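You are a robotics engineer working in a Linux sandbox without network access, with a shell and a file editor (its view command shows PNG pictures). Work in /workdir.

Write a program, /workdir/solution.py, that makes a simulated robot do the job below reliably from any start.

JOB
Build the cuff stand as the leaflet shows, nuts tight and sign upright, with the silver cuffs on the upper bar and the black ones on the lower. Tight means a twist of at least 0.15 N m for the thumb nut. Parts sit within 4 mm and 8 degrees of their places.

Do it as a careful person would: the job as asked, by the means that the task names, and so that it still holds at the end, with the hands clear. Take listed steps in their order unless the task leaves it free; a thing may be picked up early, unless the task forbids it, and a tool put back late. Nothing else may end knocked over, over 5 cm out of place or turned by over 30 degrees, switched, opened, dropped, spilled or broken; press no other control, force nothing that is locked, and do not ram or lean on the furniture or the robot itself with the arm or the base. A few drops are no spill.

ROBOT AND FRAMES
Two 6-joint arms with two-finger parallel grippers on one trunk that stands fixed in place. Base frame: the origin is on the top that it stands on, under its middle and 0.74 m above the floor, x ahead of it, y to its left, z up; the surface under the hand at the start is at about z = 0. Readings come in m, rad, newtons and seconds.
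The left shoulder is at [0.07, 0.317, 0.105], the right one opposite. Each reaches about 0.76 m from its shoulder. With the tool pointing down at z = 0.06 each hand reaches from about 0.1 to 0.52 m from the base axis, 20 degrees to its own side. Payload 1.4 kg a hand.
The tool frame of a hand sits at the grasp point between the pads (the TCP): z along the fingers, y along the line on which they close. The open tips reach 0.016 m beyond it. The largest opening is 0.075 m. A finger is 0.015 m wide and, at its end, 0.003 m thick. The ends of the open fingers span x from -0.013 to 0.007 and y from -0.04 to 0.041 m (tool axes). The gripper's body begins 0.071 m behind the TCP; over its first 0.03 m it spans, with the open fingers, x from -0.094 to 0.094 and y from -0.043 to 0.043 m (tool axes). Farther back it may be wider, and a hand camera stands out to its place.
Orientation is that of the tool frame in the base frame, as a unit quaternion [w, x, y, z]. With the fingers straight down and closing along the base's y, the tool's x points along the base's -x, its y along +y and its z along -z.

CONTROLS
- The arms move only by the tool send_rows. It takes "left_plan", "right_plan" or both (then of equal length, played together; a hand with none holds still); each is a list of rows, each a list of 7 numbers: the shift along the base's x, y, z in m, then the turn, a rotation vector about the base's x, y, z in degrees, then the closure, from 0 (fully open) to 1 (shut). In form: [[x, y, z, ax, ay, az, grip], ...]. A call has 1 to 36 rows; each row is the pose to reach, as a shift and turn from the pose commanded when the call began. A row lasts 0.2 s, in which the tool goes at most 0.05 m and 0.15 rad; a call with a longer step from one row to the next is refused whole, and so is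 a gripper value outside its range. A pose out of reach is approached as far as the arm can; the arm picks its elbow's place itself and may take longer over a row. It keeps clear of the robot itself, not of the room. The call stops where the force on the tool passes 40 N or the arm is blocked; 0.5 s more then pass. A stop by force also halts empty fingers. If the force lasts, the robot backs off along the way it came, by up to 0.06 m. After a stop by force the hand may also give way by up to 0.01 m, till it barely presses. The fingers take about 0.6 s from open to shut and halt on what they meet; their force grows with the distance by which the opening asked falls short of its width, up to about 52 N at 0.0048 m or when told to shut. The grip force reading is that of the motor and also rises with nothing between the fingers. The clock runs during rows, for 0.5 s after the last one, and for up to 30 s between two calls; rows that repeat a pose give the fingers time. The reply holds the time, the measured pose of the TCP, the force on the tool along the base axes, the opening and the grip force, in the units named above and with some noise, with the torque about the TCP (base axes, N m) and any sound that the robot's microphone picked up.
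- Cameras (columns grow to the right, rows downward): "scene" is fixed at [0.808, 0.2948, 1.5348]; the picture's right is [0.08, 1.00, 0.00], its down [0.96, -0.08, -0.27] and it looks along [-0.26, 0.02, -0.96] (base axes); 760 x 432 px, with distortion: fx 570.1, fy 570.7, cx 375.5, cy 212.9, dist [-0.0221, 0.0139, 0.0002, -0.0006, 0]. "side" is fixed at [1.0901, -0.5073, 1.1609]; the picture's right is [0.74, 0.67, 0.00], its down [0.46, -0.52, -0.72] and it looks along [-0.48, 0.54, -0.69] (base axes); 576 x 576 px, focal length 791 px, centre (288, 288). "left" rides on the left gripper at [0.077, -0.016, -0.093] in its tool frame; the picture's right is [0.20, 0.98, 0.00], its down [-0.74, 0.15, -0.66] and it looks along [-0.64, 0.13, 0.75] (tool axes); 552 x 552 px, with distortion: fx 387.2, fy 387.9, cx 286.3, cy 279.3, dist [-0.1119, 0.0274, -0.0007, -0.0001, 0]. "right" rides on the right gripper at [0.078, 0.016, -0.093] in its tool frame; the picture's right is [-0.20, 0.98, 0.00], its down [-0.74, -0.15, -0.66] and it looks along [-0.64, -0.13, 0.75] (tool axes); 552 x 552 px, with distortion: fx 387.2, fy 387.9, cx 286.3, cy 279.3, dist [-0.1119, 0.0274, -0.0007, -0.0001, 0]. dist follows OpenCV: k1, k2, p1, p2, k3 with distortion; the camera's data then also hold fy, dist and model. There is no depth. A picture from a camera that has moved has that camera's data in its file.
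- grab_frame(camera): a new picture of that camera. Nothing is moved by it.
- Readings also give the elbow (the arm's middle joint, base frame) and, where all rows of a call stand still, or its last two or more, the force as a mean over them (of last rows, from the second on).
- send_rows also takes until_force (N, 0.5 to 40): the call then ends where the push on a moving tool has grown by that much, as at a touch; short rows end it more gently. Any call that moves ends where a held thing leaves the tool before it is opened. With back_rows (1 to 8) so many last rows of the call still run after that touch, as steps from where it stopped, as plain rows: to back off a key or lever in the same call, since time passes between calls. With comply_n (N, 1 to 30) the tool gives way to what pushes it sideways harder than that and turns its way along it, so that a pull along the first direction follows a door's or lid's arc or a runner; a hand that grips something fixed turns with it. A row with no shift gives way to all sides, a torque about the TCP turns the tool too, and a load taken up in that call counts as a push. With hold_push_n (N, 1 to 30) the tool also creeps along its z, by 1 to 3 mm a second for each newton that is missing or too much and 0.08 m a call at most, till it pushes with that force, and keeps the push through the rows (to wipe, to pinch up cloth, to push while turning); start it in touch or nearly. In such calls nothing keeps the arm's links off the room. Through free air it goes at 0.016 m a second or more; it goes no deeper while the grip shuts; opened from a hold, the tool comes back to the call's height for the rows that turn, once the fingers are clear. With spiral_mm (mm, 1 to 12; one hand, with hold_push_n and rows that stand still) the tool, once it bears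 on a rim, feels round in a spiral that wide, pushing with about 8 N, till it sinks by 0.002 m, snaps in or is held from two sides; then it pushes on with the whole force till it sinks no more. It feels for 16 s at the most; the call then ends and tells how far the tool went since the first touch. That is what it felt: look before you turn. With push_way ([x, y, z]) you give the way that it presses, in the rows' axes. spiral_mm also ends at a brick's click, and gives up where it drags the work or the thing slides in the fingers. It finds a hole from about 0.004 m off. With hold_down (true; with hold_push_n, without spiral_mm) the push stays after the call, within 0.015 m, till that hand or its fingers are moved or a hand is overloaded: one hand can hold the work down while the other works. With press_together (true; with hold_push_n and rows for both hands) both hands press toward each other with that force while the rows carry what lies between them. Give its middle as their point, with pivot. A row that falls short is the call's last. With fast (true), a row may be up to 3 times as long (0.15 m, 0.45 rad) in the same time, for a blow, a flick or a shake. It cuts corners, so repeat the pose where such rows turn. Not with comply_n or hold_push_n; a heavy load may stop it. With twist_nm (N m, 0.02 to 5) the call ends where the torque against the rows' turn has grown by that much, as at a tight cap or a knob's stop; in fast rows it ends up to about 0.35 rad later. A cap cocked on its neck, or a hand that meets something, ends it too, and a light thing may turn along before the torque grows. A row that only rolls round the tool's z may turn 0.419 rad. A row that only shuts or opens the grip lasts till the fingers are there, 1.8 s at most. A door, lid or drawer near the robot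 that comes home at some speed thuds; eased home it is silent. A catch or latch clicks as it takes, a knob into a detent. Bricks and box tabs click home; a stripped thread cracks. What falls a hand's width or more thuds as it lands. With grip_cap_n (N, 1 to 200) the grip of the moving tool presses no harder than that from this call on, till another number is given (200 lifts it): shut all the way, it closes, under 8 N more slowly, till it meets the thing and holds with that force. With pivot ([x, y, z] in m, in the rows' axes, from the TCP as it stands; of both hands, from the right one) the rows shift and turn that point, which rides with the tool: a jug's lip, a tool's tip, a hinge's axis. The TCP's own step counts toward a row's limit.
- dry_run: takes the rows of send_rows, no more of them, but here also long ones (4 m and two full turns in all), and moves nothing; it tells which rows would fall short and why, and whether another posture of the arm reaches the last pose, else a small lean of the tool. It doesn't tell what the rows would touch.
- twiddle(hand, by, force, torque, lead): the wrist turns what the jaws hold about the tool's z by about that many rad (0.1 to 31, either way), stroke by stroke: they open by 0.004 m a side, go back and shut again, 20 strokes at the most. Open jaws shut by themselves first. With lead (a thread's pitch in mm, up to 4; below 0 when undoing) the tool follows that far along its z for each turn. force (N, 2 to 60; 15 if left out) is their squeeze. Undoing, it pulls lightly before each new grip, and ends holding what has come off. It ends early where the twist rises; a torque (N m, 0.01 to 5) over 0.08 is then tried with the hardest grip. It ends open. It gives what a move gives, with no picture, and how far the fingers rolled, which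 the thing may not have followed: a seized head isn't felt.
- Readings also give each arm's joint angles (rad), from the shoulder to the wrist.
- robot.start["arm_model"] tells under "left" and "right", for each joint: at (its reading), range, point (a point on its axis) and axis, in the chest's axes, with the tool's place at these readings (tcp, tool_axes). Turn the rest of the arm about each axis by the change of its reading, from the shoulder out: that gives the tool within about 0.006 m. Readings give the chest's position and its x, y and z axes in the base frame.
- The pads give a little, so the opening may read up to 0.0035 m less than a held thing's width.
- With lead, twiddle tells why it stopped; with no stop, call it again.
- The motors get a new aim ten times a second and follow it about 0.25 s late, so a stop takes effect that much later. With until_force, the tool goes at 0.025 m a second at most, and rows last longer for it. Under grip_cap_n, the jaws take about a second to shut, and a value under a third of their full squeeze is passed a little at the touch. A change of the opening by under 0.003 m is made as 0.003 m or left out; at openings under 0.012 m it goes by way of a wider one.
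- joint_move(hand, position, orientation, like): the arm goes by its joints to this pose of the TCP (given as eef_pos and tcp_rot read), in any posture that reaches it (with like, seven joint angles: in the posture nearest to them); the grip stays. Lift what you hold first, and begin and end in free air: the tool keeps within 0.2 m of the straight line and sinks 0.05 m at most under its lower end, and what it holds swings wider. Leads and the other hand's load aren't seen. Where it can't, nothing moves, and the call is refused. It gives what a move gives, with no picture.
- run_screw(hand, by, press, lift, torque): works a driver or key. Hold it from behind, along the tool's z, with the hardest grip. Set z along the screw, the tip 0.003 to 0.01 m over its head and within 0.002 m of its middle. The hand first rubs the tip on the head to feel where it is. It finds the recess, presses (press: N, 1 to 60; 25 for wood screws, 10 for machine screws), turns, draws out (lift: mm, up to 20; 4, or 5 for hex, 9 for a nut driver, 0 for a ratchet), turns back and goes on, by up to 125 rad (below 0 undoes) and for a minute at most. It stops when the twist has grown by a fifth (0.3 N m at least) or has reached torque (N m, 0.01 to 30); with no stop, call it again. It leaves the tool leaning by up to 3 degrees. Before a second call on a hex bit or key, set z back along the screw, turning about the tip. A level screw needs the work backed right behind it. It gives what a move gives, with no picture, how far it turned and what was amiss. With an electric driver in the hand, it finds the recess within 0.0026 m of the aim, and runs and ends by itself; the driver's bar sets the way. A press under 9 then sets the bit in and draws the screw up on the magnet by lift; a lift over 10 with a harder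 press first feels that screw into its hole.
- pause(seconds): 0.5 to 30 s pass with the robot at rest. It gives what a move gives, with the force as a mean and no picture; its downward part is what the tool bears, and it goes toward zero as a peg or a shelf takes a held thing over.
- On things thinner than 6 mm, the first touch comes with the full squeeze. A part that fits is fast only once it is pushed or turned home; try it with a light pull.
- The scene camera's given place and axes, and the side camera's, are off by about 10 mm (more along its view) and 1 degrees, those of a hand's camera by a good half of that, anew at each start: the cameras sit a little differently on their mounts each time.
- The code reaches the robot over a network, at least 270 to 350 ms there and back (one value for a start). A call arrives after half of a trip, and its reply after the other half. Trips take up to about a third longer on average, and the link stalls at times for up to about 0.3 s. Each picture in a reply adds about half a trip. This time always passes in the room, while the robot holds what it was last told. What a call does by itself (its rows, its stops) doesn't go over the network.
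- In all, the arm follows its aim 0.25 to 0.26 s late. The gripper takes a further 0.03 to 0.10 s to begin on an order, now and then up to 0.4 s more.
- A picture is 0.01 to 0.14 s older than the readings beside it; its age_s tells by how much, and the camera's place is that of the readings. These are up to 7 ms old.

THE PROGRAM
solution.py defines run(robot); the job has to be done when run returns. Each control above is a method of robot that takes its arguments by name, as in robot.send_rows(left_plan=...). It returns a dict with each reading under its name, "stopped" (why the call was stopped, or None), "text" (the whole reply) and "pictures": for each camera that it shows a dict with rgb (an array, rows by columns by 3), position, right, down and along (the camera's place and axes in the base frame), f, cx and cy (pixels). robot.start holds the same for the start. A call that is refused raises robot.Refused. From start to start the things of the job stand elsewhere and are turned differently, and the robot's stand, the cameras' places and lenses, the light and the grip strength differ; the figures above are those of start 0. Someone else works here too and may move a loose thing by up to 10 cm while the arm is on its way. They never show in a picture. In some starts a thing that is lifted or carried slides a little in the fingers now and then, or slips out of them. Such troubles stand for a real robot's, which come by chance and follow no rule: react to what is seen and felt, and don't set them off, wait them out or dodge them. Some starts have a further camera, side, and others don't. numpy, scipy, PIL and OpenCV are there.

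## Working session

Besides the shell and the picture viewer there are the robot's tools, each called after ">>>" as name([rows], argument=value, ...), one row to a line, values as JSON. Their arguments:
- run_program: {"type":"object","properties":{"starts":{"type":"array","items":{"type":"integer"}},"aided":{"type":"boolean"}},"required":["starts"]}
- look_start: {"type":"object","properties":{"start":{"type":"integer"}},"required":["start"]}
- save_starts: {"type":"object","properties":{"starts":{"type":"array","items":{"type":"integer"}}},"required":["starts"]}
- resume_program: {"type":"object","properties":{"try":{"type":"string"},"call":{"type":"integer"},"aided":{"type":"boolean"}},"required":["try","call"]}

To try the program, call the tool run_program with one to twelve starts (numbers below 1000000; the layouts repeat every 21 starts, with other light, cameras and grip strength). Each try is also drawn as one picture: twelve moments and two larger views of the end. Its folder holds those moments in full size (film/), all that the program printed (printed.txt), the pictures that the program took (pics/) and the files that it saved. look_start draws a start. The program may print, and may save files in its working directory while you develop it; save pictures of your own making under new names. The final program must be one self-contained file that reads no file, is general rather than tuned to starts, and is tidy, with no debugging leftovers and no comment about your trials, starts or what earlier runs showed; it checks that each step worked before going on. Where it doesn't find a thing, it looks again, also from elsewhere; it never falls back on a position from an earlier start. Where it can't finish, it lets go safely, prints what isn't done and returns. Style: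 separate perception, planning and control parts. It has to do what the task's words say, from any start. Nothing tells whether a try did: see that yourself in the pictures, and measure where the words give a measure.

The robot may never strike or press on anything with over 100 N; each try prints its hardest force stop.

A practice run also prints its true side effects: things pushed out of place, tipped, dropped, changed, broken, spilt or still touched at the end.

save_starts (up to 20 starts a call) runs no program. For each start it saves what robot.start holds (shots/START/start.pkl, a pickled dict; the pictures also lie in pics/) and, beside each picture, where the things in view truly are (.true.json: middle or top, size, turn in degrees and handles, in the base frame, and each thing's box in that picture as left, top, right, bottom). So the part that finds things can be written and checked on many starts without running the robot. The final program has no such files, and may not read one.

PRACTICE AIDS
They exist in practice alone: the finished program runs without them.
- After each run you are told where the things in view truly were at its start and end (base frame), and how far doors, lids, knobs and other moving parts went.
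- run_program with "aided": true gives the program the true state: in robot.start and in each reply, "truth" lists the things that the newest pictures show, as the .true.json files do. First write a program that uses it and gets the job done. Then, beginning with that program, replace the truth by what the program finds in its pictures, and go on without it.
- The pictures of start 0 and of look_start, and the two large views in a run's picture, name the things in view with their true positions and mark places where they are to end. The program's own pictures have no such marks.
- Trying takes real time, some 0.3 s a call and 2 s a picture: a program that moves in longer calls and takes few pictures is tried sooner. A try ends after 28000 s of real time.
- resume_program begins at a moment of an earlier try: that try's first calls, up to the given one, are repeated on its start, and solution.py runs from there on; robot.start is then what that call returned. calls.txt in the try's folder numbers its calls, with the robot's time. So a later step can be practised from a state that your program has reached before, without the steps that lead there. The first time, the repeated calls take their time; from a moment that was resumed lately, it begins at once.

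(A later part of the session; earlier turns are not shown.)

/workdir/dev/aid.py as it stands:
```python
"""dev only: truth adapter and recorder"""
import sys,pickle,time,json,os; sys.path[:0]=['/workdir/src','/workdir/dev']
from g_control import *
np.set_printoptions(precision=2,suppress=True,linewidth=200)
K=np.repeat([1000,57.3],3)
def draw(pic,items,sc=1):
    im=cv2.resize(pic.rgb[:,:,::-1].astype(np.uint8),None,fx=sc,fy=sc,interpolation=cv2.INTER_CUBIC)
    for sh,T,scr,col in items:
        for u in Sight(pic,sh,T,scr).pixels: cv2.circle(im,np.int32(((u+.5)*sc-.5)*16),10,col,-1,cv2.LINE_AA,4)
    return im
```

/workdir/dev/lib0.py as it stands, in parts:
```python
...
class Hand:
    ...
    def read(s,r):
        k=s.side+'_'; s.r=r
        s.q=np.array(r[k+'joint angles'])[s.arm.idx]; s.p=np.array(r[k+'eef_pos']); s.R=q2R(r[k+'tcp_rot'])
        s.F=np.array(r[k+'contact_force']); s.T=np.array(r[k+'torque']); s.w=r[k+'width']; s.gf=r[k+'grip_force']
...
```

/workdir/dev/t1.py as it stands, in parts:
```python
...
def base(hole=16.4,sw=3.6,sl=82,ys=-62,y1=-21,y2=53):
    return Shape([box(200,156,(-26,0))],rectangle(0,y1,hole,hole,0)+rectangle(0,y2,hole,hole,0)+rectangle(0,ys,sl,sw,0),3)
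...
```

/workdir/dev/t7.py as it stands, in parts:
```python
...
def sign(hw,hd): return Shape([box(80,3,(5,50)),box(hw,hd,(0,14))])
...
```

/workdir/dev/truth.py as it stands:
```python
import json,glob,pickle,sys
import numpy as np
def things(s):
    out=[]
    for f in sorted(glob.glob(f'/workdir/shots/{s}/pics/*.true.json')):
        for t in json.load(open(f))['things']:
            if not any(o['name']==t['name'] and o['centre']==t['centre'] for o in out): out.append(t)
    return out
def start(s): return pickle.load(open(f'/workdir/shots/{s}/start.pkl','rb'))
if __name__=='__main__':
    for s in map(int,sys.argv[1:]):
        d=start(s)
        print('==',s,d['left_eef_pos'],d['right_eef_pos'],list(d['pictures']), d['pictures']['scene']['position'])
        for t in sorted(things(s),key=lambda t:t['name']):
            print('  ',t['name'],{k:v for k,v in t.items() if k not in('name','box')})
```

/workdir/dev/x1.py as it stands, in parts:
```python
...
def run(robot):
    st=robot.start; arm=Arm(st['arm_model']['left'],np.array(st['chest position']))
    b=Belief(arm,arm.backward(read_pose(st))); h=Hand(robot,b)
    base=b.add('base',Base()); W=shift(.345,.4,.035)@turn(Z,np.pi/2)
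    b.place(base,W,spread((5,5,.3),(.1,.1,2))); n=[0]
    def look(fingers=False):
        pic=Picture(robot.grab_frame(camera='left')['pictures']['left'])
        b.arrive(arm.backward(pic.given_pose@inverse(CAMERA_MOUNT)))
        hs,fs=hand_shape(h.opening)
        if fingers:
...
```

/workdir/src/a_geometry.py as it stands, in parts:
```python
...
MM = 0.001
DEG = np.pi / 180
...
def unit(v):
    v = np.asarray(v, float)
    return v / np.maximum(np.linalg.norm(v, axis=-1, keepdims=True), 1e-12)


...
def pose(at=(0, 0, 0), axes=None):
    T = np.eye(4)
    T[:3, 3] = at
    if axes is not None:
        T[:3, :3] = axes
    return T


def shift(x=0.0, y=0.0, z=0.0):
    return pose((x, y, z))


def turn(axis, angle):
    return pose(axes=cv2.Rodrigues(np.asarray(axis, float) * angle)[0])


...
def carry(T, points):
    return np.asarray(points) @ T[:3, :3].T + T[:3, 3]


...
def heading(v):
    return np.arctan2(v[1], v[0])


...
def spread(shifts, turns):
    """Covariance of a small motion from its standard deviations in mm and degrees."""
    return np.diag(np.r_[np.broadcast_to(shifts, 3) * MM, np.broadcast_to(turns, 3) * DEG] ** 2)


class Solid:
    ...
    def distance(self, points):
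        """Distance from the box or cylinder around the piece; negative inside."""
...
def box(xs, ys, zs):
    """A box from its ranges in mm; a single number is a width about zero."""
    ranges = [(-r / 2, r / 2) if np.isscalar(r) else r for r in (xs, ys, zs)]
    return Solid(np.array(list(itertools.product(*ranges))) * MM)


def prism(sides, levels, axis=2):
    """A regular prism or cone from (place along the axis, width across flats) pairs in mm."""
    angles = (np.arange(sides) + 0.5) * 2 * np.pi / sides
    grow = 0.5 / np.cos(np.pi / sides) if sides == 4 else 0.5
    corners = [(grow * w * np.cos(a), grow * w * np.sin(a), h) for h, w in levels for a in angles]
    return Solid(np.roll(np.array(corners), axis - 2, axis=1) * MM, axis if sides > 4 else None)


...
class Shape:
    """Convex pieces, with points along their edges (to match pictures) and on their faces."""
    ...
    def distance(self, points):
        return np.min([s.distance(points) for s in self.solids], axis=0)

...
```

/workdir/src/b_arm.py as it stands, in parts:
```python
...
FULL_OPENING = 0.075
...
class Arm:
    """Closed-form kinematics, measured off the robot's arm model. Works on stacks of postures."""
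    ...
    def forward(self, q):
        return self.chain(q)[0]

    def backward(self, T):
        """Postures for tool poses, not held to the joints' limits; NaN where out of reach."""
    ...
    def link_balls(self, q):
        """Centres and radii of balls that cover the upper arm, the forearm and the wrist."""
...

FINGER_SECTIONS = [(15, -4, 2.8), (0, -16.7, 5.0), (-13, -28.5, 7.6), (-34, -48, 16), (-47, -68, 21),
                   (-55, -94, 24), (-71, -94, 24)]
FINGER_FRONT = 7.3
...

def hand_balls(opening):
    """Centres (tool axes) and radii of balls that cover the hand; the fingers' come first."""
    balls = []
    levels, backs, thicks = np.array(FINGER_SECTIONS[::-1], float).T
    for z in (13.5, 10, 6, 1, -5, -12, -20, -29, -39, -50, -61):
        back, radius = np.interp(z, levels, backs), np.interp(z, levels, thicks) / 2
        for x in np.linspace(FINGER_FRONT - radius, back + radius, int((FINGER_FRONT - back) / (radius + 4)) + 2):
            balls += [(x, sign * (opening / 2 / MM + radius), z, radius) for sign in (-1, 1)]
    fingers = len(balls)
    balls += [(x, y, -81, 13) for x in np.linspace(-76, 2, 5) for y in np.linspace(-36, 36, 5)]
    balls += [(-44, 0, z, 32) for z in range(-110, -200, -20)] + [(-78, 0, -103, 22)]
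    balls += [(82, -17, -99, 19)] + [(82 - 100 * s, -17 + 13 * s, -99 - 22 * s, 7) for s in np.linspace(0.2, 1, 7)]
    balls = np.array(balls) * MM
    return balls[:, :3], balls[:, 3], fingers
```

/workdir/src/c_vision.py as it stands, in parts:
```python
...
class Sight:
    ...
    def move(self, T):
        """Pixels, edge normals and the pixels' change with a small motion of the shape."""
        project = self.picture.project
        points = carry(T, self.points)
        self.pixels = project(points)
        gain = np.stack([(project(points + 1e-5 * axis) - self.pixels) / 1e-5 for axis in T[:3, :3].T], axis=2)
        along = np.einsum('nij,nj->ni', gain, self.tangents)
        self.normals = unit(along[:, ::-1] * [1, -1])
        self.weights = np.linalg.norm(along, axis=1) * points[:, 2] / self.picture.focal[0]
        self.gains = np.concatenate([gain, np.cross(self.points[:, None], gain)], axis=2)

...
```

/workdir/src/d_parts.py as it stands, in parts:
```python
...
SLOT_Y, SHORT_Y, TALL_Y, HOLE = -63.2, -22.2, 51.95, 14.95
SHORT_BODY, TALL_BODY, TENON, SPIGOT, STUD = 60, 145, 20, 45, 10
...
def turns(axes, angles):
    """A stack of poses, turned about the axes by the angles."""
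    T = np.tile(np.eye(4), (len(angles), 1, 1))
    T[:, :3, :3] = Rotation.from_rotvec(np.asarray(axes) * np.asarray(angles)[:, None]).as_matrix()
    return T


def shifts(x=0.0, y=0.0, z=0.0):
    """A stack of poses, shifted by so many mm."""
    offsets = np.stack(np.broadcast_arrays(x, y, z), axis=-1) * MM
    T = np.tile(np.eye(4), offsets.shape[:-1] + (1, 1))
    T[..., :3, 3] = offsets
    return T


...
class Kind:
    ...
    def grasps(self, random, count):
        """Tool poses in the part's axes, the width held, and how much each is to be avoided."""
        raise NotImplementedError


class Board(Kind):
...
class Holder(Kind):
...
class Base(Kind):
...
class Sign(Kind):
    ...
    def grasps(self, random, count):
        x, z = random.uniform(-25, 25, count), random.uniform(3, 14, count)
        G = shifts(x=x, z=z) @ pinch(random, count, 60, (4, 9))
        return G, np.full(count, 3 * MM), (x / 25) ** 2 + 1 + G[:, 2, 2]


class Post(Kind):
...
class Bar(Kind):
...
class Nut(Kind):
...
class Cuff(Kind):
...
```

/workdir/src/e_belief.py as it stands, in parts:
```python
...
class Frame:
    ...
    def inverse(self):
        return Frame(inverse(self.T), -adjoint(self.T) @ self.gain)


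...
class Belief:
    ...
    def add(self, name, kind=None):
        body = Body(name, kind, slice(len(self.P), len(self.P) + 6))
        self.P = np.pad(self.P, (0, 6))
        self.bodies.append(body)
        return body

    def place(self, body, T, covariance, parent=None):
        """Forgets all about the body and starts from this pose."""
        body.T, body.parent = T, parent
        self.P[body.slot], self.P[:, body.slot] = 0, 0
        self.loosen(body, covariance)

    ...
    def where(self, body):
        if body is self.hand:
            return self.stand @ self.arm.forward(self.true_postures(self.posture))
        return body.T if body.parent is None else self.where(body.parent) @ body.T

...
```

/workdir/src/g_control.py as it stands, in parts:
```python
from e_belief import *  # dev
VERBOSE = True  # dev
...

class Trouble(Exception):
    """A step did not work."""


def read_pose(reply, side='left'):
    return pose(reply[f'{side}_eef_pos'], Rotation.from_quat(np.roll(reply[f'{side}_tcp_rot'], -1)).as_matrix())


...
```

```bash
cd /workdir
python3 - <<'EOF'
s=open('src/b_arm.py').read()
a=s.index("def hand_balls(opening):")
s=s[:a]+'''def finger_balls():
    """Balls (x, y, z, radius in the tool's axes) that cover the shut fingers."""
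    balls = []
    levels, backs, thicks = np.array(FINGER_SECTIONS[::-1], float).T
    for z in (14, 10, 6, 1, -5, -12, -20, -29, -39, -50, -61):
        back, radius = np.interp(z, levels, backs), np.interp(z, levels, thicks) / 2
        for x in np.linspace(FINGER_FRONT - radius, back + radius, int((FINGER_FRONT - back) / (radius + 4)) + 2):
            balls += [(x, sign * radius, z, radius) for sign in (-1, 1)]
    return np.array(balls) * MM


def palm_balls():
    """The same for the gripper's body, the wrist and the camera on its stalk."""
    balls = [(x, y, -81, 13) for x in np.linspace(-82, 2, 5) for y in np.linspace(-36, 36, 5)]
    balls += [(-44, 0, z, 33) for z in range(-110, -200, -20)] + [(-78, 0, -103, 22)]
    balls += [(82 - 100 * s, -17 + 13 * s, -105 - 20 * s, 8) for s in np.linspace(0.2, 1, 7)] + [(82, -17, -103, 20)]
    return np.array(balls) * MM


FINGER_BALLS, PALM_BALLS = finger_balls(), palm_balls()


def opened_fingers(openings):
    """The finger balls' centres for each opening."""
    return FINGER_BALLS[:, :3] + np.sign(FINGER_BALLS[:, 1:2]) * Y * np.asarray(openings)[..., None, None] / 2
'''
s=s.replace("FINGER_SECTIONS = [(15, -4, 2.8),","FINGER_SECTIONS = [(15.4, -6, 2.8),")
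open('src/b_arm.py','w').write(s)
s=open('src/a_geometry.py').read()
s=s.replace('''    return np.asarray(points) @ T[:3, :3].T + T[:3, 3]
''','''    """Points from a pose's axes to those that it is given in; T may be a stack of poses."""
    if T.ndim == 2:
        return np.asarray(points) @ T[:3, :3].T + T[:3, 3]
    return points @ np.swapaxes(T[..., :3, :3], -1, -2) + T[..., None, :3, 3]
''')
open('src/a_geometry.py','w').write(s)
EOF
cat > src/f_planning.py <<'EOF'
from e_belief import *  # dev
from scipy.sparse.csgraph import dijkstra
from collections import namedtuple


# ----------------------------------------------------------------------------------------------
# Planning: what is in the way, how to hold a part, where to look from, and how to get there
# ----------------------------------------------------------------------------------------------

class Trouble(Exception):
    """A step did not work, or there is no way to do it."""


Grasp = namedtuple('Grasp', 'T width opening cost')
JOINT_REACH = np.array([0.45, 0.45, 0.35, 0.25, 0.2, 0.13])
BACK_OFF, LIFT, LET_GO = 0.045, 0.035, 0.009


class Room:
    """The things that the arm has to keep clear of."""

    def __init__(self, belief, placed):
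        self.arm, self.stand, self.placed = belief.arm, belief.stand, placed
        self.solids = [(solid, inverse(T), carry(T, solid.corners).min(0), carry(T, solid.corners).max(0))
                       for shape, T in placed for solid in shape.solids]

    def gaps(self, centres, radii, horizon=0.04):
        """For each set of balls, its least distance from anything, the table included."""
        low, high = (centres - radii[:, None]).min(1) - horizon, (centres + radii[:, None]).max(1) + horizon
        gaps = np.minimum(low[:, 2] + horizon, horizon)
        for solid, back, least, most in self.solids:
            near = ((low < most) & (high > least)).all(1)
            if near.any():
                gaps[near] = np.minimum(gaps[near], (solid.distance(carry(back, centres[near])) - radii).min(1))
        return gaps

    def clearances(self, postures, openings, held=None):
        """How far the fingers, and how far all the rest, are from touching anything."""
        tools = self.stand @ self.arm.forward(postures)
        links, thick = self.arm.link_balls(postures)
        links = carry(self.stand, links)
        riders = PALM_BALLS if held is None else np.vstack([PALM_BALLS, held])
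        centres = carry(tools, riders[:, :3])
        outer = slice(len(PALM_BALLS) - 3, None)
        own = np.linalg.norm(centres[:, outer, None] - links[:, None, :14], axis=-1) - riders[outer, 3:] - thick[:14]
        rest = np.min([self.gaps(centres, riders[:, 3]), self.gaps(links[:, 3:], thick[3:]), own.min((1, 2)) + 0.01], 0)
        return self.gaps(carry(tools, opened_fingers(openings)), FINGER_BALLS[:, 3]), rest

    def postures(self, tools):
        return self.arm.backward(inverse(self.stand) @ tools)

    def joint_strain(self, moves):
        """For each row of tool poses, a cost of coming near the joints' ends."""
        room = self.arm.room(self.postures(moves)).min(-1)
        return np.where(room > 2 * DEG, 2 * np.exp(-np.abs(room) / (5 * DEG)), np.inf)

    def space_strain(self, moves, openings):
        """For each row of tool poses, a cost of coming near things."""
        count, length = moves.shape[:2]
        gaps = self.clearances(self.postures(moves).reshape(-1, 6), np.repeat(openings, length))
        fingers, rest = (gap.reshape(count, length).min(1) for gap in gaps)
        strain = 2 * np.exp(-np.abs(fingers) / (2 * MM)) + 4 * np.exp(-np.abs(rest) / (6 * MM))
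        return np.where((fingers > 0.7 * MM) & (rest > 4 * MM), strain, np.inf)

    def hides(self, point, eyes):
        """For each eye, whether something stands between it and the point."""
        line = point + (eyes - point)[:, None] * np.linspace(0.25, 0.9, 14)[:, None]
        return self.gaps(line, np.zeros(14)) < 0.006


def cheapest(floors, extra, enough=12, batch=60):
    """Costs floors + extra(indices), worked out only for the likeliest candidates; else infinite."""
    costs = np.full(len(floors), np.inf)
    order = np.argsort(floors)[:min(np.isfinite(floors).sum(), 4000)]
    for first in range(0, len(order), batch):
        chosen = order[first:first + batch]
        if (costs <= floors[chosen[0]] + (first > 500) * 10).sum() >= enough:
            break
        costs[chosen] = floors[chosen] + extra(chosen)
    return costs


def taking(tools):
    """The poses on the way to each grasp and up from it."""
    return np.stack([tools @ shift(z=-BACK_OFF), tools @ shift(z=-BACK_OFF / 2), tools @ shift(z=-0.01), tools,
                     shift(z=LIFT) @ tools], axis=-3)


def leaving(way, grasps):
    """The poses that bring a part along its way with each grasp, and the hand back from its end."""
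    tools = np.array(way) @ grasps[..., None, :, :]
    return np.concatenate([tools, tools[..., -1:, :, :] @ shifts(z=[-12, -35])], axis=-3)


class Planner:
    def __init__(self, belief):
        self.belief, self.arm = belief, belief.arm
        self.fixtures = []
        self.random = np.random.default_rng(1)
        self.pools = {}

    def room(self, *leave_out):
        belief = self.belief
        placed = [(body.kind.shape, belief.where(body)) for body in belief.bodies if body.kind and body.T is not None
                  and body.parent is not belief.hand and body not in leave_out]
        return Room(belief, self.fixtures + placed)

    def pool(self, kind):
        """Many grasps of a part in which only the pads come near it."""
        if kind not in self.pools:
            tools, widths, costs = kind.grasps(self.random, 5000)
            openings = np.minimum(widths + self.random.choice([9, 14, 20], len(widths)) * MM, FULL_OPENING)
            fingers = kind.shape.distance(carry(tools, opened_fingers(widths + 4 * MM))) - FINGER_BALLS[:, 3]
            palm = (kind.shape.distance(carry(tools, PALM_BALLS[:, :3])) - PALM_BALLS[:, 3]).min(1)
            costs = costs + 4 * np.exp(-np.abs(palm) / (4 * MM)) + 2 * np.exp(-(openings - widths) / (6 * MM))
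            good = (fingers.min(1) > 1 * MM) & (palm > 3 * MM)
            self.pools[kind] = Grasp(tools[good], widths[good], openings[good], costs[good])
        return self.pools[kind]

    def transfer(self, kind, start, ways, room):
        """The best grasp to take a part at start and bring it along one of the ways: cost, grasp, way."""
        pool, ways = self.pool(kind), np.array(ways)
        takes = taking(start @ pool.T)
        usable = np.flatnonzero(np.isfinite(room.joint_strain(takes)))
        usable = self.random.permutation(usable)[:20000 // len(ways)]
        leaves = np.array([leaving(way, pool.T[usable]) for way in ways])
        floors = pool.cost[usable] + room.joint_strain(takes[usable]) + room.joint_strain(leaves)

        def extra(chosen):
            way, k = np.unravel_index(chosen, floors.shape)
            strain = room.space_strain(takes[usable[k]], pool.opening[usable[k]])
            go = np.isfinite(strain)
            if go.any():
                strain[go] += room.space_strain(leaves[way[go], k[go]], pool.width[usable[k[go]]] + LET_GO)
            return strain

        costs = cheapest(floors.ravel(), extra, 3)
        if not np.isfinite(costs).any():
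            return np.inf, None, None
        way, k = np.unravel_index(costs.argmin(), floors.shape)
        return costs.min(), Grasp(*(field[usable[k]] for field in pool)), ways[way]

    def best_grasps(self, kind, moves, openings, room, count=40):
        """The pool's indices that serve best for one of the stacks of moves, and their costs."""
        pool = self.pool(kind)
        floors = pool.cost + room.joint_strain(moves)
        floors = floors + self.random.random(floors.shape)
        flat, openings = moves.reshape(-1, *moves.shape[2:]), np.tile(openings, len(moves))
        costs = cheapest(floors.ravel(), lambda k: room.space_strain(flat[k], openings[k]), 2 * count)
        costs = costs.reshape(floors.shape).min(0)
        best = np.argsort(costs)[:min(count, np.isfinite(costs).sum())]
        return best, costs[best]

    def free_rests(self, kind, board, room, count=300):
        """Poses in which a part could lie on a free, handy place of the board."""
        spots = board @ shifts(self.random.uniform(-400, 400, 8 * count), self.random.uniform(-150, 150, 8 * count))
        rests = spots @ turns(Z, self.random.uniform(-np.pi, np.pi, len(spots))) @ kind.rests[0]
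        rests = rests @ np.array(kind.twins)[self.random.integers(len(kind.twins), size=len(rests))]
        corners = carry(inverse(board) @ rests, kind.shape.corners)
        reach = np.linalg.norm(rests[:, :2, 3] - self.arm.foot[:2], axis=1)
        rests = rests[(np.abs(corners[..., :2]) < [0.405, 0.155]).all((1, 2)) & (reach > 0.17) & (reach < 0.46)]
        others = Room(self.belief, [(shape, shift(z=1) @ T) for shape, T in room.placed if shape is not Board.shape])
        gaps = others.gaps(carry(shift(z=1) @ rests, kind.balls[:, :3]), kind.balls[:, 3])
        return rests[gaps > 0.02][:count]

    def regrasp(self, kind, start, ways, board, room):
        """A grasp and a way that lay a part down where it can be taken anew for one of the ways."""
        pool = self.pool(kind)
        firsts, first_costs = self.best_grasps(kind, taking(start @ pool.T)[None], pool.opening, room, 80)
        ways = np.array(ways)[self.random.permutation(len(ways))[:6]]
        lasts, last_costs = self.best_grasps(kind, np.array([leaving(way, pool.T) for way in ways]),
                                             pool.width + LET_GO, room, 80)
        rests = self.free_rests(kind, board, room)
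        if not (len(firsts) and len(lasts) and len(rests)):
            return np.inf, None, None
        sides = []
        for chosen, costs in ((firsts, first_costs), (lasts, last_costs)):
            moves = taking(rests[:, None] @ pool.T[chosen])
            sides.append((chosen, moves, costs + room.joint_strain(moves)))
        best = np.inf, None, None
        for k in np.argsort(sum(floors.min(1) for _, _, floors in sides))[:40]:
            costs = [cheapest(floors[k], lambda i: room.space_strain(moves[k, i], pool.opening[chosen[i]]), 1, 20)
                     for chosen, moves, floors in sides]
            cost = costs[0].min() + min(costs[1].min(), 50)
            if cost < best[0]:
                grasp = Grasp(*(field[firsts[costs[0].argmin()]] for field in pool))
                best = cost, grasp, [shift(z=LIFT) @ rests[k], rests[k]]
        return best

    def viewpoint(self, point, near, opening, distance=0.17, target=None, held=None, count=600):
        """A posture close to near in which the hand camera sees the point past the fingertips."""
        random, room = self.random, self.room()
        tools = (turns(Z, random.uniform(-np.pi, np.pi, count)) @ turns(Y, random.uniform(-70, 15, count) * DEG)
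                 @ turn(Y, np.pi))
        rays = unit(np.c_[random.uniform(-0.1, 0.15, count), random.uniform(-0.42, -0.22, count), np.ones(count)])
        ranges = distance * random.uniform(0.9, 1.5, count)
        seen = carry(self.belief.camera.T, rays * ranges[:, None])
        tools[:, :3, 3] = point - np.einsum('nij,nj->ni', tools[:, :3, :3], seen)
        postures, eyes = room.postures(tools), (tools @ self.belief.camera.T)[:, :3, 3]
        floors = (room.joint_strain(tools[:, None]) + 2 * ranges / distance + 2 * (1 - unit(eyes - point)[:, 2])
                  + 5 * np.linalg.norm((np.nan_to_num(postures) - near) * JOINT_REACH, axis=1))
        others = self.room(target)

        def extra(k):
            gaps = np.minimum(*room.clearances(postures[k], np.full(len(k), opening), held))
            return np.where(gaps > 0.022, 3.0 * others.hides(point, eyes[k]), np.inf)

        costs = cheapest(floors, extra, 1)
        if not np.isfinite(costs).any():
            raise Trouble('no place to look from')
        return postures[costs.argmin()]

    def route(self, start, goal, opening, held=None):
        """Postures that lead from start to goal, well clear of everything where there is room."""
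        room = self.room()

        def gaps(postures):
            return np.minimum(*room.clearances(postures, np.full(len(postures), opening), held))

        ends = np.array([start, goal])
        end_gaps = gaps(ends)

        def free(a, b, margin):
            postures = np.linspace(a, b, int(np.abs(b - a) @ JOINT_REACH / 0.012) + 2)
            away = np.linalg.norm((postures[:, None] - ends) * JOINT_REACH, axis=2)
            needed = np.minimum(margin, (np.minimum(end_gaps, margin) - 1 * MM + 0.15 * away).min(1))
            return (gaps(postures) >= needed).all()

        for margin, count in ((0.022, 0), (0.022, 80), (0.015, 200), (0.008, 400)):
            raised = np.array([0, -0.35, 1.35, 0.9, np.pi / 2, 0])
            nodes = start + self.random.choice([0, 0, 0.25, 0.5, 0.75, 1, 1], (count, 1)) * (goal - start)
            nodes += self.random.random((count, 1)) * (raised - nodes) * [0, 1, 1, 1, 0.6, 0.3]
            nodes += self.random.standard_normal((count, 6)) * self.random.random((count, 1)) * 0.07 / JOINT_REACH
            nodes = nodes[self.arm.room(nodes) > 4 * DEG]
            nodes = np.vstack([ends, nodes[gaps(nodes) > margin]]) if len(nodes) else ends
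            lengths = np.linalg.norm((nodes[:, None] - nodes) * JOINT_REACH, axis=2) + 0.01
            tried = set()
            while len(tried) < 250:
                _, before = dijkstra(lengths, indices=0, return_predecessors=True)
                if before[1] < 0:
                    break
                path = [1]
                while path[-1]:
                    path.append(before[path[-1]])
                for a, b in zip(path, path[1:]):
                    if (a, b) not in tried:
                        tried.add((a, b))
                        if not free(nodes[a], nodes[b], margin):
                            lengths[a, b] = lengths[b, a] = 0
                            break
                else:
                    return nodes[path[-2::-1]]
        raise Trouble('no free way for the arm')
EOF
python3 - <<'EOF'
s=open('/workdir/src/g_control.py').read()
s=s.replace("from e_belief import *  # dev","from f_planning import *  # dev")
a=s.index("class Trouble"); b=s.index("def read_pose")
s=s[:a]+s[b:]
open('/workdir/src/g_control.py','w').write(s)
EOF
cat >> dev/aid.py <<'EOF'
KINDS=dict(board=Board(),holder=Holder(),base=Base(),sign=Sign(),short=Post(SHORT_BODY),tall=Post(TALL_BODY),bar=Bar(),nut=Nut(),cuff=Cuff())
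def true_poses(things):
    """list of (key, pose) from a truth list; tilts are guessed from the nearest board edge"""
    out=[]; B=[t for t in things if t['name']=='green work board']
    for t in things:
        c=np.array(t['centre']); Rz=turn(Z,t['yaw']*DEG); n=t['name']; T=pose(c)@Rz
        if n=='green work board': out.append(('board',pose([*c[:2],.009])@Rz))
        elif n=='stand base': out.append(('base',T@shift(z=.013)))
        elif n=='sign holder': out.append(('holder',T@shift(z=-.007)))
        elif n=='cream sign': out.append(('sign',T@shift(z=-.0005)))
        elif n.endswith('post'):
            L=t['size'][2]; R=turn(X,-np.pi/2) if t['tilt']>45 else pose()
            out.append((n.split()[0],pose(c)@R@shift(z=.02-L/2)))
        elif n in('velvet bar','thumb nut','silver cuff','black polish cuff'):
            key={'velvet bar':'bar','thumb nut':'nut','silver cuff':'silver','black polish cuff':'black'}[n]
            if 3<t['tilt']<60 and B:
                off=c[:2]-B[0]['centre'][:2]; out_dir=np.sign(off[0])*X if .17-abs(off[0])<.42-abs(off[1]) else np.sign(off[1])*Y
                T=pose(c)@turn(np.cross(Z,out_dir),t['tilt']*DEG)@Rz
            if key in('silver','black'): T=T@shift(z=-.0015)
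            out.append((key,T))
    return out
EOF
cat > dev/p1.py <<'EOF'
from aid import *
from truth import things,start
def fixtures(board):
    rear=board[0,3]-.18
    return [(Shape([box((-20,0),600,(0,300))]),shift(rear,board[1,3]+.34)@turn(Y,-27*DEG)),(Shape([prism(12,[(0,100),(90,100)]),prism(12,[(0,50),(900,50)])]),pose()),
            (Shape([box((-40,45),(-102,102),(0,8)),prism(12,[(0,110),(90,110)])]),shift(.06,.3))]
def layout(s):
    ts=things(s)
    for k in (s+21,):
        if k<40: ts+=[t for t in things(k) if not any(np.linalg.norm(np.subtract(t['centre'],o['centre']))<.004 and t['name']==o['name'] for o in ts)]
    return true_poses(ts)
if __name__=='__main__':
  d=start(1); arm=Arm(d['arm_model']['left'],np.array(d['chest position']))
  for s in map(int,sys.argv[2:]):
    L=layout(s); b=Belief(arm,np.zeros(6)); b.errors*=0; pl=Planner(b); B={}
    for k,T in L:
        body=b.add(k,KINDS['cuff' if k in('silver','black') else k]); b.place(body,T,spread(1,1)); B.setdefault(k,[]).append(body)
    if 'board' not in B or 'base' not in B: print(s,'skip'); continue
    board=B['board'][0].T; pl.fixtures=fixtures(board); base=B['base'][0]
    p=base.T[:3,3]; hd=heading(p-arm.foot); base.T=pose(p)@turn(Z,hd+(-90+float(sys.argv[1]))*DEG); W=base.T
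    SP=W@shift(y=SHORT_Y*MM); TP=W@shift(y=TALL_Y*MM); LB=SP@shift(z=.083); UB=TP@shift(z=.168)
    up=lambda T,h:[shift(z=h)@T,shift(z=h/2)@T,T]
    steps=[('sign',0,up(W@shift(y=SLOT_Y*MM,z=.012),.025)),('short',0,up(SP,.035)),('tall',0,up(TP,.035)),('bar',0,up(LB,.065)),('bar',1,up(UB,.065))]
    steps+=[('nut',k,[shift(z=.02)@N,N,N@turn(Z,-.6),N@turn(Z,-1.2)]) for k,N in enumerate((LB@shift(z=.034),UB@shift(z=.034)))]
    steps+=[(c,k,[T@shift(x=sg*x) for x in (.15,.12,.09,.056)]) for c,T in(('silver',UB),('black',LB)) for k,sg in enumerate((1,-1))]
    o=''; t0=time.time()
    for key,k,way in steps:
        if len(B.get(key,[]))<=k: continue
        body=B[key][k]; kind=body.kind; room=pl.room(body); ways=[np.array(way)@t for t in kind.twins]
        c,g,w=pl.transfer(kind,body.T,ways,room); o+=' %s %.1f'%(key,c)
        if c>4 and kind.rests: c2,g,w=pl.regrasp(kind,body.T,ways,board,room); o+='/%.1f'%c2
        body.T=way[-1]
    print(s,'r %.2f'%np.linalg.norm((p-arm.foot)[:2]),o,'%.0fs'%(time.time()-t0),flush=True)
EOF
(python3 dev/p1.py 30 0 1 2 3 4 5 7 8 9 10 > /tmp/a.txt 2>&1 &  python3 dev/p1.py 30 11 12 13 14 15 16 17 18 19 20 > /tmp/b.txt 2>&1; wait); cat /tmp/a.txt /tmp/b.txt
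```

```text
0 r 0.19  sign 0.4 short inf/51.4 tall inf/5.6 bar 3.8 bar inf/3.4 nut 1.5 nut 3.2 silver 2.8 silver 2.9 black 2.3 black 3.1 7s
1 r 0.30  sign 0.4 short inf/50.9 tall inf/4.1 bar 0.8 bar 2.9 nut inf/3.9 nut 1.3 silver 2.1 silver inf/3.2 black 1.1 black 2.0 11s
2 r 0.23  sign 0.3 short inf/4.8 tall inf/3.5 bar 1.1 bar 2.2 nut 1.1 nut 1.7 silver 3.3 silver inf/2.0 black 2.3 black 2.2 8s
3 r 0.24  sign 0.3 short inf/51.0 tall inf/51.7 bar 1.4 bar 3.5 nut 0.8 nut inf/4.0 silver 0.7 silver 0.8 black 2.5 black inf/2.6 10s
4 r 0.25  sign 0.2 short inf/3.3 tall inf/3.3 bar 0.9 bar 2.3 nut 2.2 nut 1.2 silver 0.9 silver 2.0 black 0.6 black 0.7 3s
5 r 0.18  sign 0.4 short inf/inf tall inf/51.7 bar 2.0 bar 2.9 nut 1.6 nut inf/4.8 silver 0.8 silver inf/1.9 black 2.1 black inf/4.2 9s
7 r 0.21  sign 0.2 short inf/3.0 tall inf/3.0 bar 1.2 bar 2.2 nut 1.5 nut 3.0 silver 0.8 silver 1.0 black 1.1 black 3.0 4s
8 r 0.21  sign 0.3 short inf/50.9 tall inf/3.6 bar 1.2 bar inf/4.1 nut 1.4 nut 1.8 silver 0.7 silver 5.0/2.0 black 1.6 black inf/2.3 14s
9 r 0.24  sign 0.3 short inf/3.7 tall inf/4.9 bar 1.7 bar 3.2 nut inf/inf nut inf/3.8 silver 0.8 silver 1.6 black 0.7 black 2.2 10s
10 r 0.19  sign 0.3 short inf/50.8 tall inf/3.0 bar 1.9 bar 4.2/50.2 nut 1.6 nut inf/2.4 silver 2.4 silver inf/2.1 black 1.4 black 2.6 9s
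11 r 0.28  sign 0.2 short inf/3.8 tall inf/3.0 bar 0.8 bar 2.0 nut 1.0 nut 1.4 silver 0.9 silver inf/1.6 black 0.5 black 1.8 9s
12 r 0.24  sign 0.3 short inf/4.3 tall inf/52.2 bar 0.8 bar 1.9 nut 2.0 nut 1.9 silver 2.1 silver 1.6 black 0.9 black inf/2.2 12s
13 r 0.31  sign 0.4 short inf/51.1 tall inf/51.6 bar 0.9 bar 2.2 nut 1.1 nut 2.9 silver 0.7 silver inf/4.0 black 0.6 black inf/2.3 12s
14 r 0.31  sign 0.7 short inf/2.5 tall inf/51.7 bar 0.6 bar 2.0 nut 0.9 nut 1.4 silver inf/1.6 silver 1.9 black 3.7 black 1.9 7s
15 r 0.26  sign 0.3 short inf/2.4 tall inf/2.6 bar 2.1 bar 2.5 nut inf/2.5 nut 1.0 silver 1.4 silver 0.9 black 0.6 black 2.0 7s
16 r 0.21  sign 0.4 short inf/51.2 tall inf/3.8 bar 1.2 bar 5.2/3.5 nut 1.0 nut 2.6 silver 0.8 silver inf/2.1 black 1.3 black 2.5 10s
17 r 0.25  sign 0.4 short inf/5.9 tall inf/8.1 bar 0.7 bar 2.3 nut 1.8 nut 1.6 silver 1.7 silver 1.5 black 0.6 black 2.0 6s
18 r 0.24  sign 0.3 short inf/51.0 tall inf/51.7 bar 0.8 bar 2.3 nut 0.9 nut 1.6 silver inf/1.7 silver 2.1 black 0.7 black 1.9 9s
19 r 0.24  sign 0.3 short inf/51.0 tall inf/51.7 bar 0.9 bar 2.1 nut 0.9 nut 1.4 silver 1.0 silver 0.8 black 1.2 black 2.1 5s
20 r 0.25  sign 0.2 short inf/2.0 tall inf/2.9 bar 0.7 bar 2.1 nut 1.0 nut 2.1 silver 0.7 silver inf/1.4 black 1.8 black inf/1.7 11s
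```

```bash
cd /workdir; ls -la . src dev; wc -l src/*
```

```text
.:
total 40
drwxr-xr-x  8 agent agent 4096 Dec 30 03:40 .
drwxr-xr-x 22 root  root  4096 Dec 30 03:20 ..
drwxr-xr-x  3 agent agent 4096 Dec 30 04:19 dev
drwxr-xr-x  2 agent agent 4096 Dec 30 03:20 pics
drwxr-xr-x 18 agent agent 4096 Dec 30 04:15 runs
drwxr-xr-x 42 agent agent 4096 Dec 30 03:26 shots
-rw-r--r--  1 agent agent   76 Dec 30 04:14 solution.py
drwxr-xr-x  3 agent agent 4096 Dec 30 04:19 src
drwxr-xr-x  3 agent agent 4096 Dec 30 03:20 start0

dev:
total 10400
drwxr-xr-x 3 agent agent    4096 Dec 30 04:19 .
drwxr-xr-x 8 agent agent    4096 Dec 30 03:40 ..
drwxr-xr-x 2 agent agent    4096 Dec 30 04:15 __pycache__
-rw-r--r-- 1 agent agent    1941 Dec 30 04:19 aid.py
-rw-r--r-- 1 agent agent   53351 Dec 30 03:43 base12.pkl
-rw-r--r-- 1 agent agent   53351 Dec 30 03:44 base19.pkl
-rw-r--r-- 1 agent agent   53351 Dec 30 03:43 base3.pkl
-rw-r--r-- 1 agent agent     963 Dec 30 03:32 cam.py
-rw-r--r-- 1 agent agent    2232 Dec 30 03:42 dims.py
-rw-r--r-- 1 agent agent     644 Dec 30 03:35 feas.py
-rw-r--r-- 1 agent agent    1082 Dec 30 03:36 gen_cal.py
-rw-r--r-- 1 agent agent    1307 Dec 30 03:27 kin.py
-rw-r--r-- 1 agent agent    4251 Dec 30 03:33 lib0.py
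-rw-r--r-- 1 agent agent 1582151 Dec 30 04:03 m.png
-rw-r--r-- 1 agent agent 4712618 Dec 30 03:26 m0.png
-rw-r--r-- 1 agent agent 4064452 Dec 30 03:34 m1.png
-rw-r--r-- 1 agent agent     836 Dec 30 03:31 mont.py
-rw-r--r-- 1 agent agent    2244 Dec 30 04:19 p1.py
-rw-r--r-- 1 agent agent    4050 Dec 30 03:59 study.py
-rw-r--r-- 1 agent agent    1726 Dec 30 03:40 t1.py
-rw-r--r-- 1 agent agent     676 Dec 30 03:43 t2.py
-rw-r--r-- 1 agent agent    2242 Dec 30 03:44 t3.py
-rw-r--r-- 1 agent agent    2588 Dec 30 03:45 t4.py
-rw-r--r-- 1 agent agent    1311 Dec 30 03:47 t5.py
-rw-r--r-- 1 agent agent    3537 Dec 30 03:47 t6.py
-rw-r--r-- 1 agent agent    1935 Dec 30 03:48 t7.py
-rw-r--r-- 1 agent agent     727 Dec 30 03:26 truth.py
-rwxr-xr-x 1 agent agent     167 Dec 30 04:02 use.sh
-rw-r--r-- 1 agent agent    1121 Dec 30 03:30 views.py
-rw-r--r-- 1 agent agent     878 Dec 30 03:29 ws.py
-rw-r--r-- 1 agent agent    3027 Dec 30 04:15 x1.py
-rw-r--r-- 1 agent agent    2805 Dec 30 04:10 x2.py

src:
total 84
drwxr-xr-x 3 agent agent  4096 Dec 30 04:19 .
drwxr-xr-x 8 agent agent  4096 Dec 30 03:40 ..
drwxr-xr-x 2 agent agent  4096 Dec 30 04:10 __pycache__
-rw-r--r-- 1 agent agent  7828 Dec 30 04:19 a_geometry.py
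-rw-r--r-- 1 agent agent  8518 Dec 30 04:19 b_arm.py
-rw-r--r-- 1 agent agent 11579 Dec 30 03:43 c_vision.py
-rw-r--r-- 1 agent agent  6534 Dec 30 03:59 d_parts.py
-rw-r--r-- 1 agent agent  5951 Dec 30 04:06 e_belief.py
-rw-r--r-- 1 agent agent 13783 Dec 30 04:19 f_planning.py
-rw-r--r-- 1 agent agent  5531 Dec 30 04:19 g_control.py
      0 src/__pycache__
    202 src/a_geometry.py
    155 src/b_arm.py
    219 src/c_vision.py
    148 src/d_parts.py
    139 src/e_belief.py
    253 src/f_planning.py
     99 src/g_control.py
   1215 totalwc: src/__pycache__: Is a directory
```

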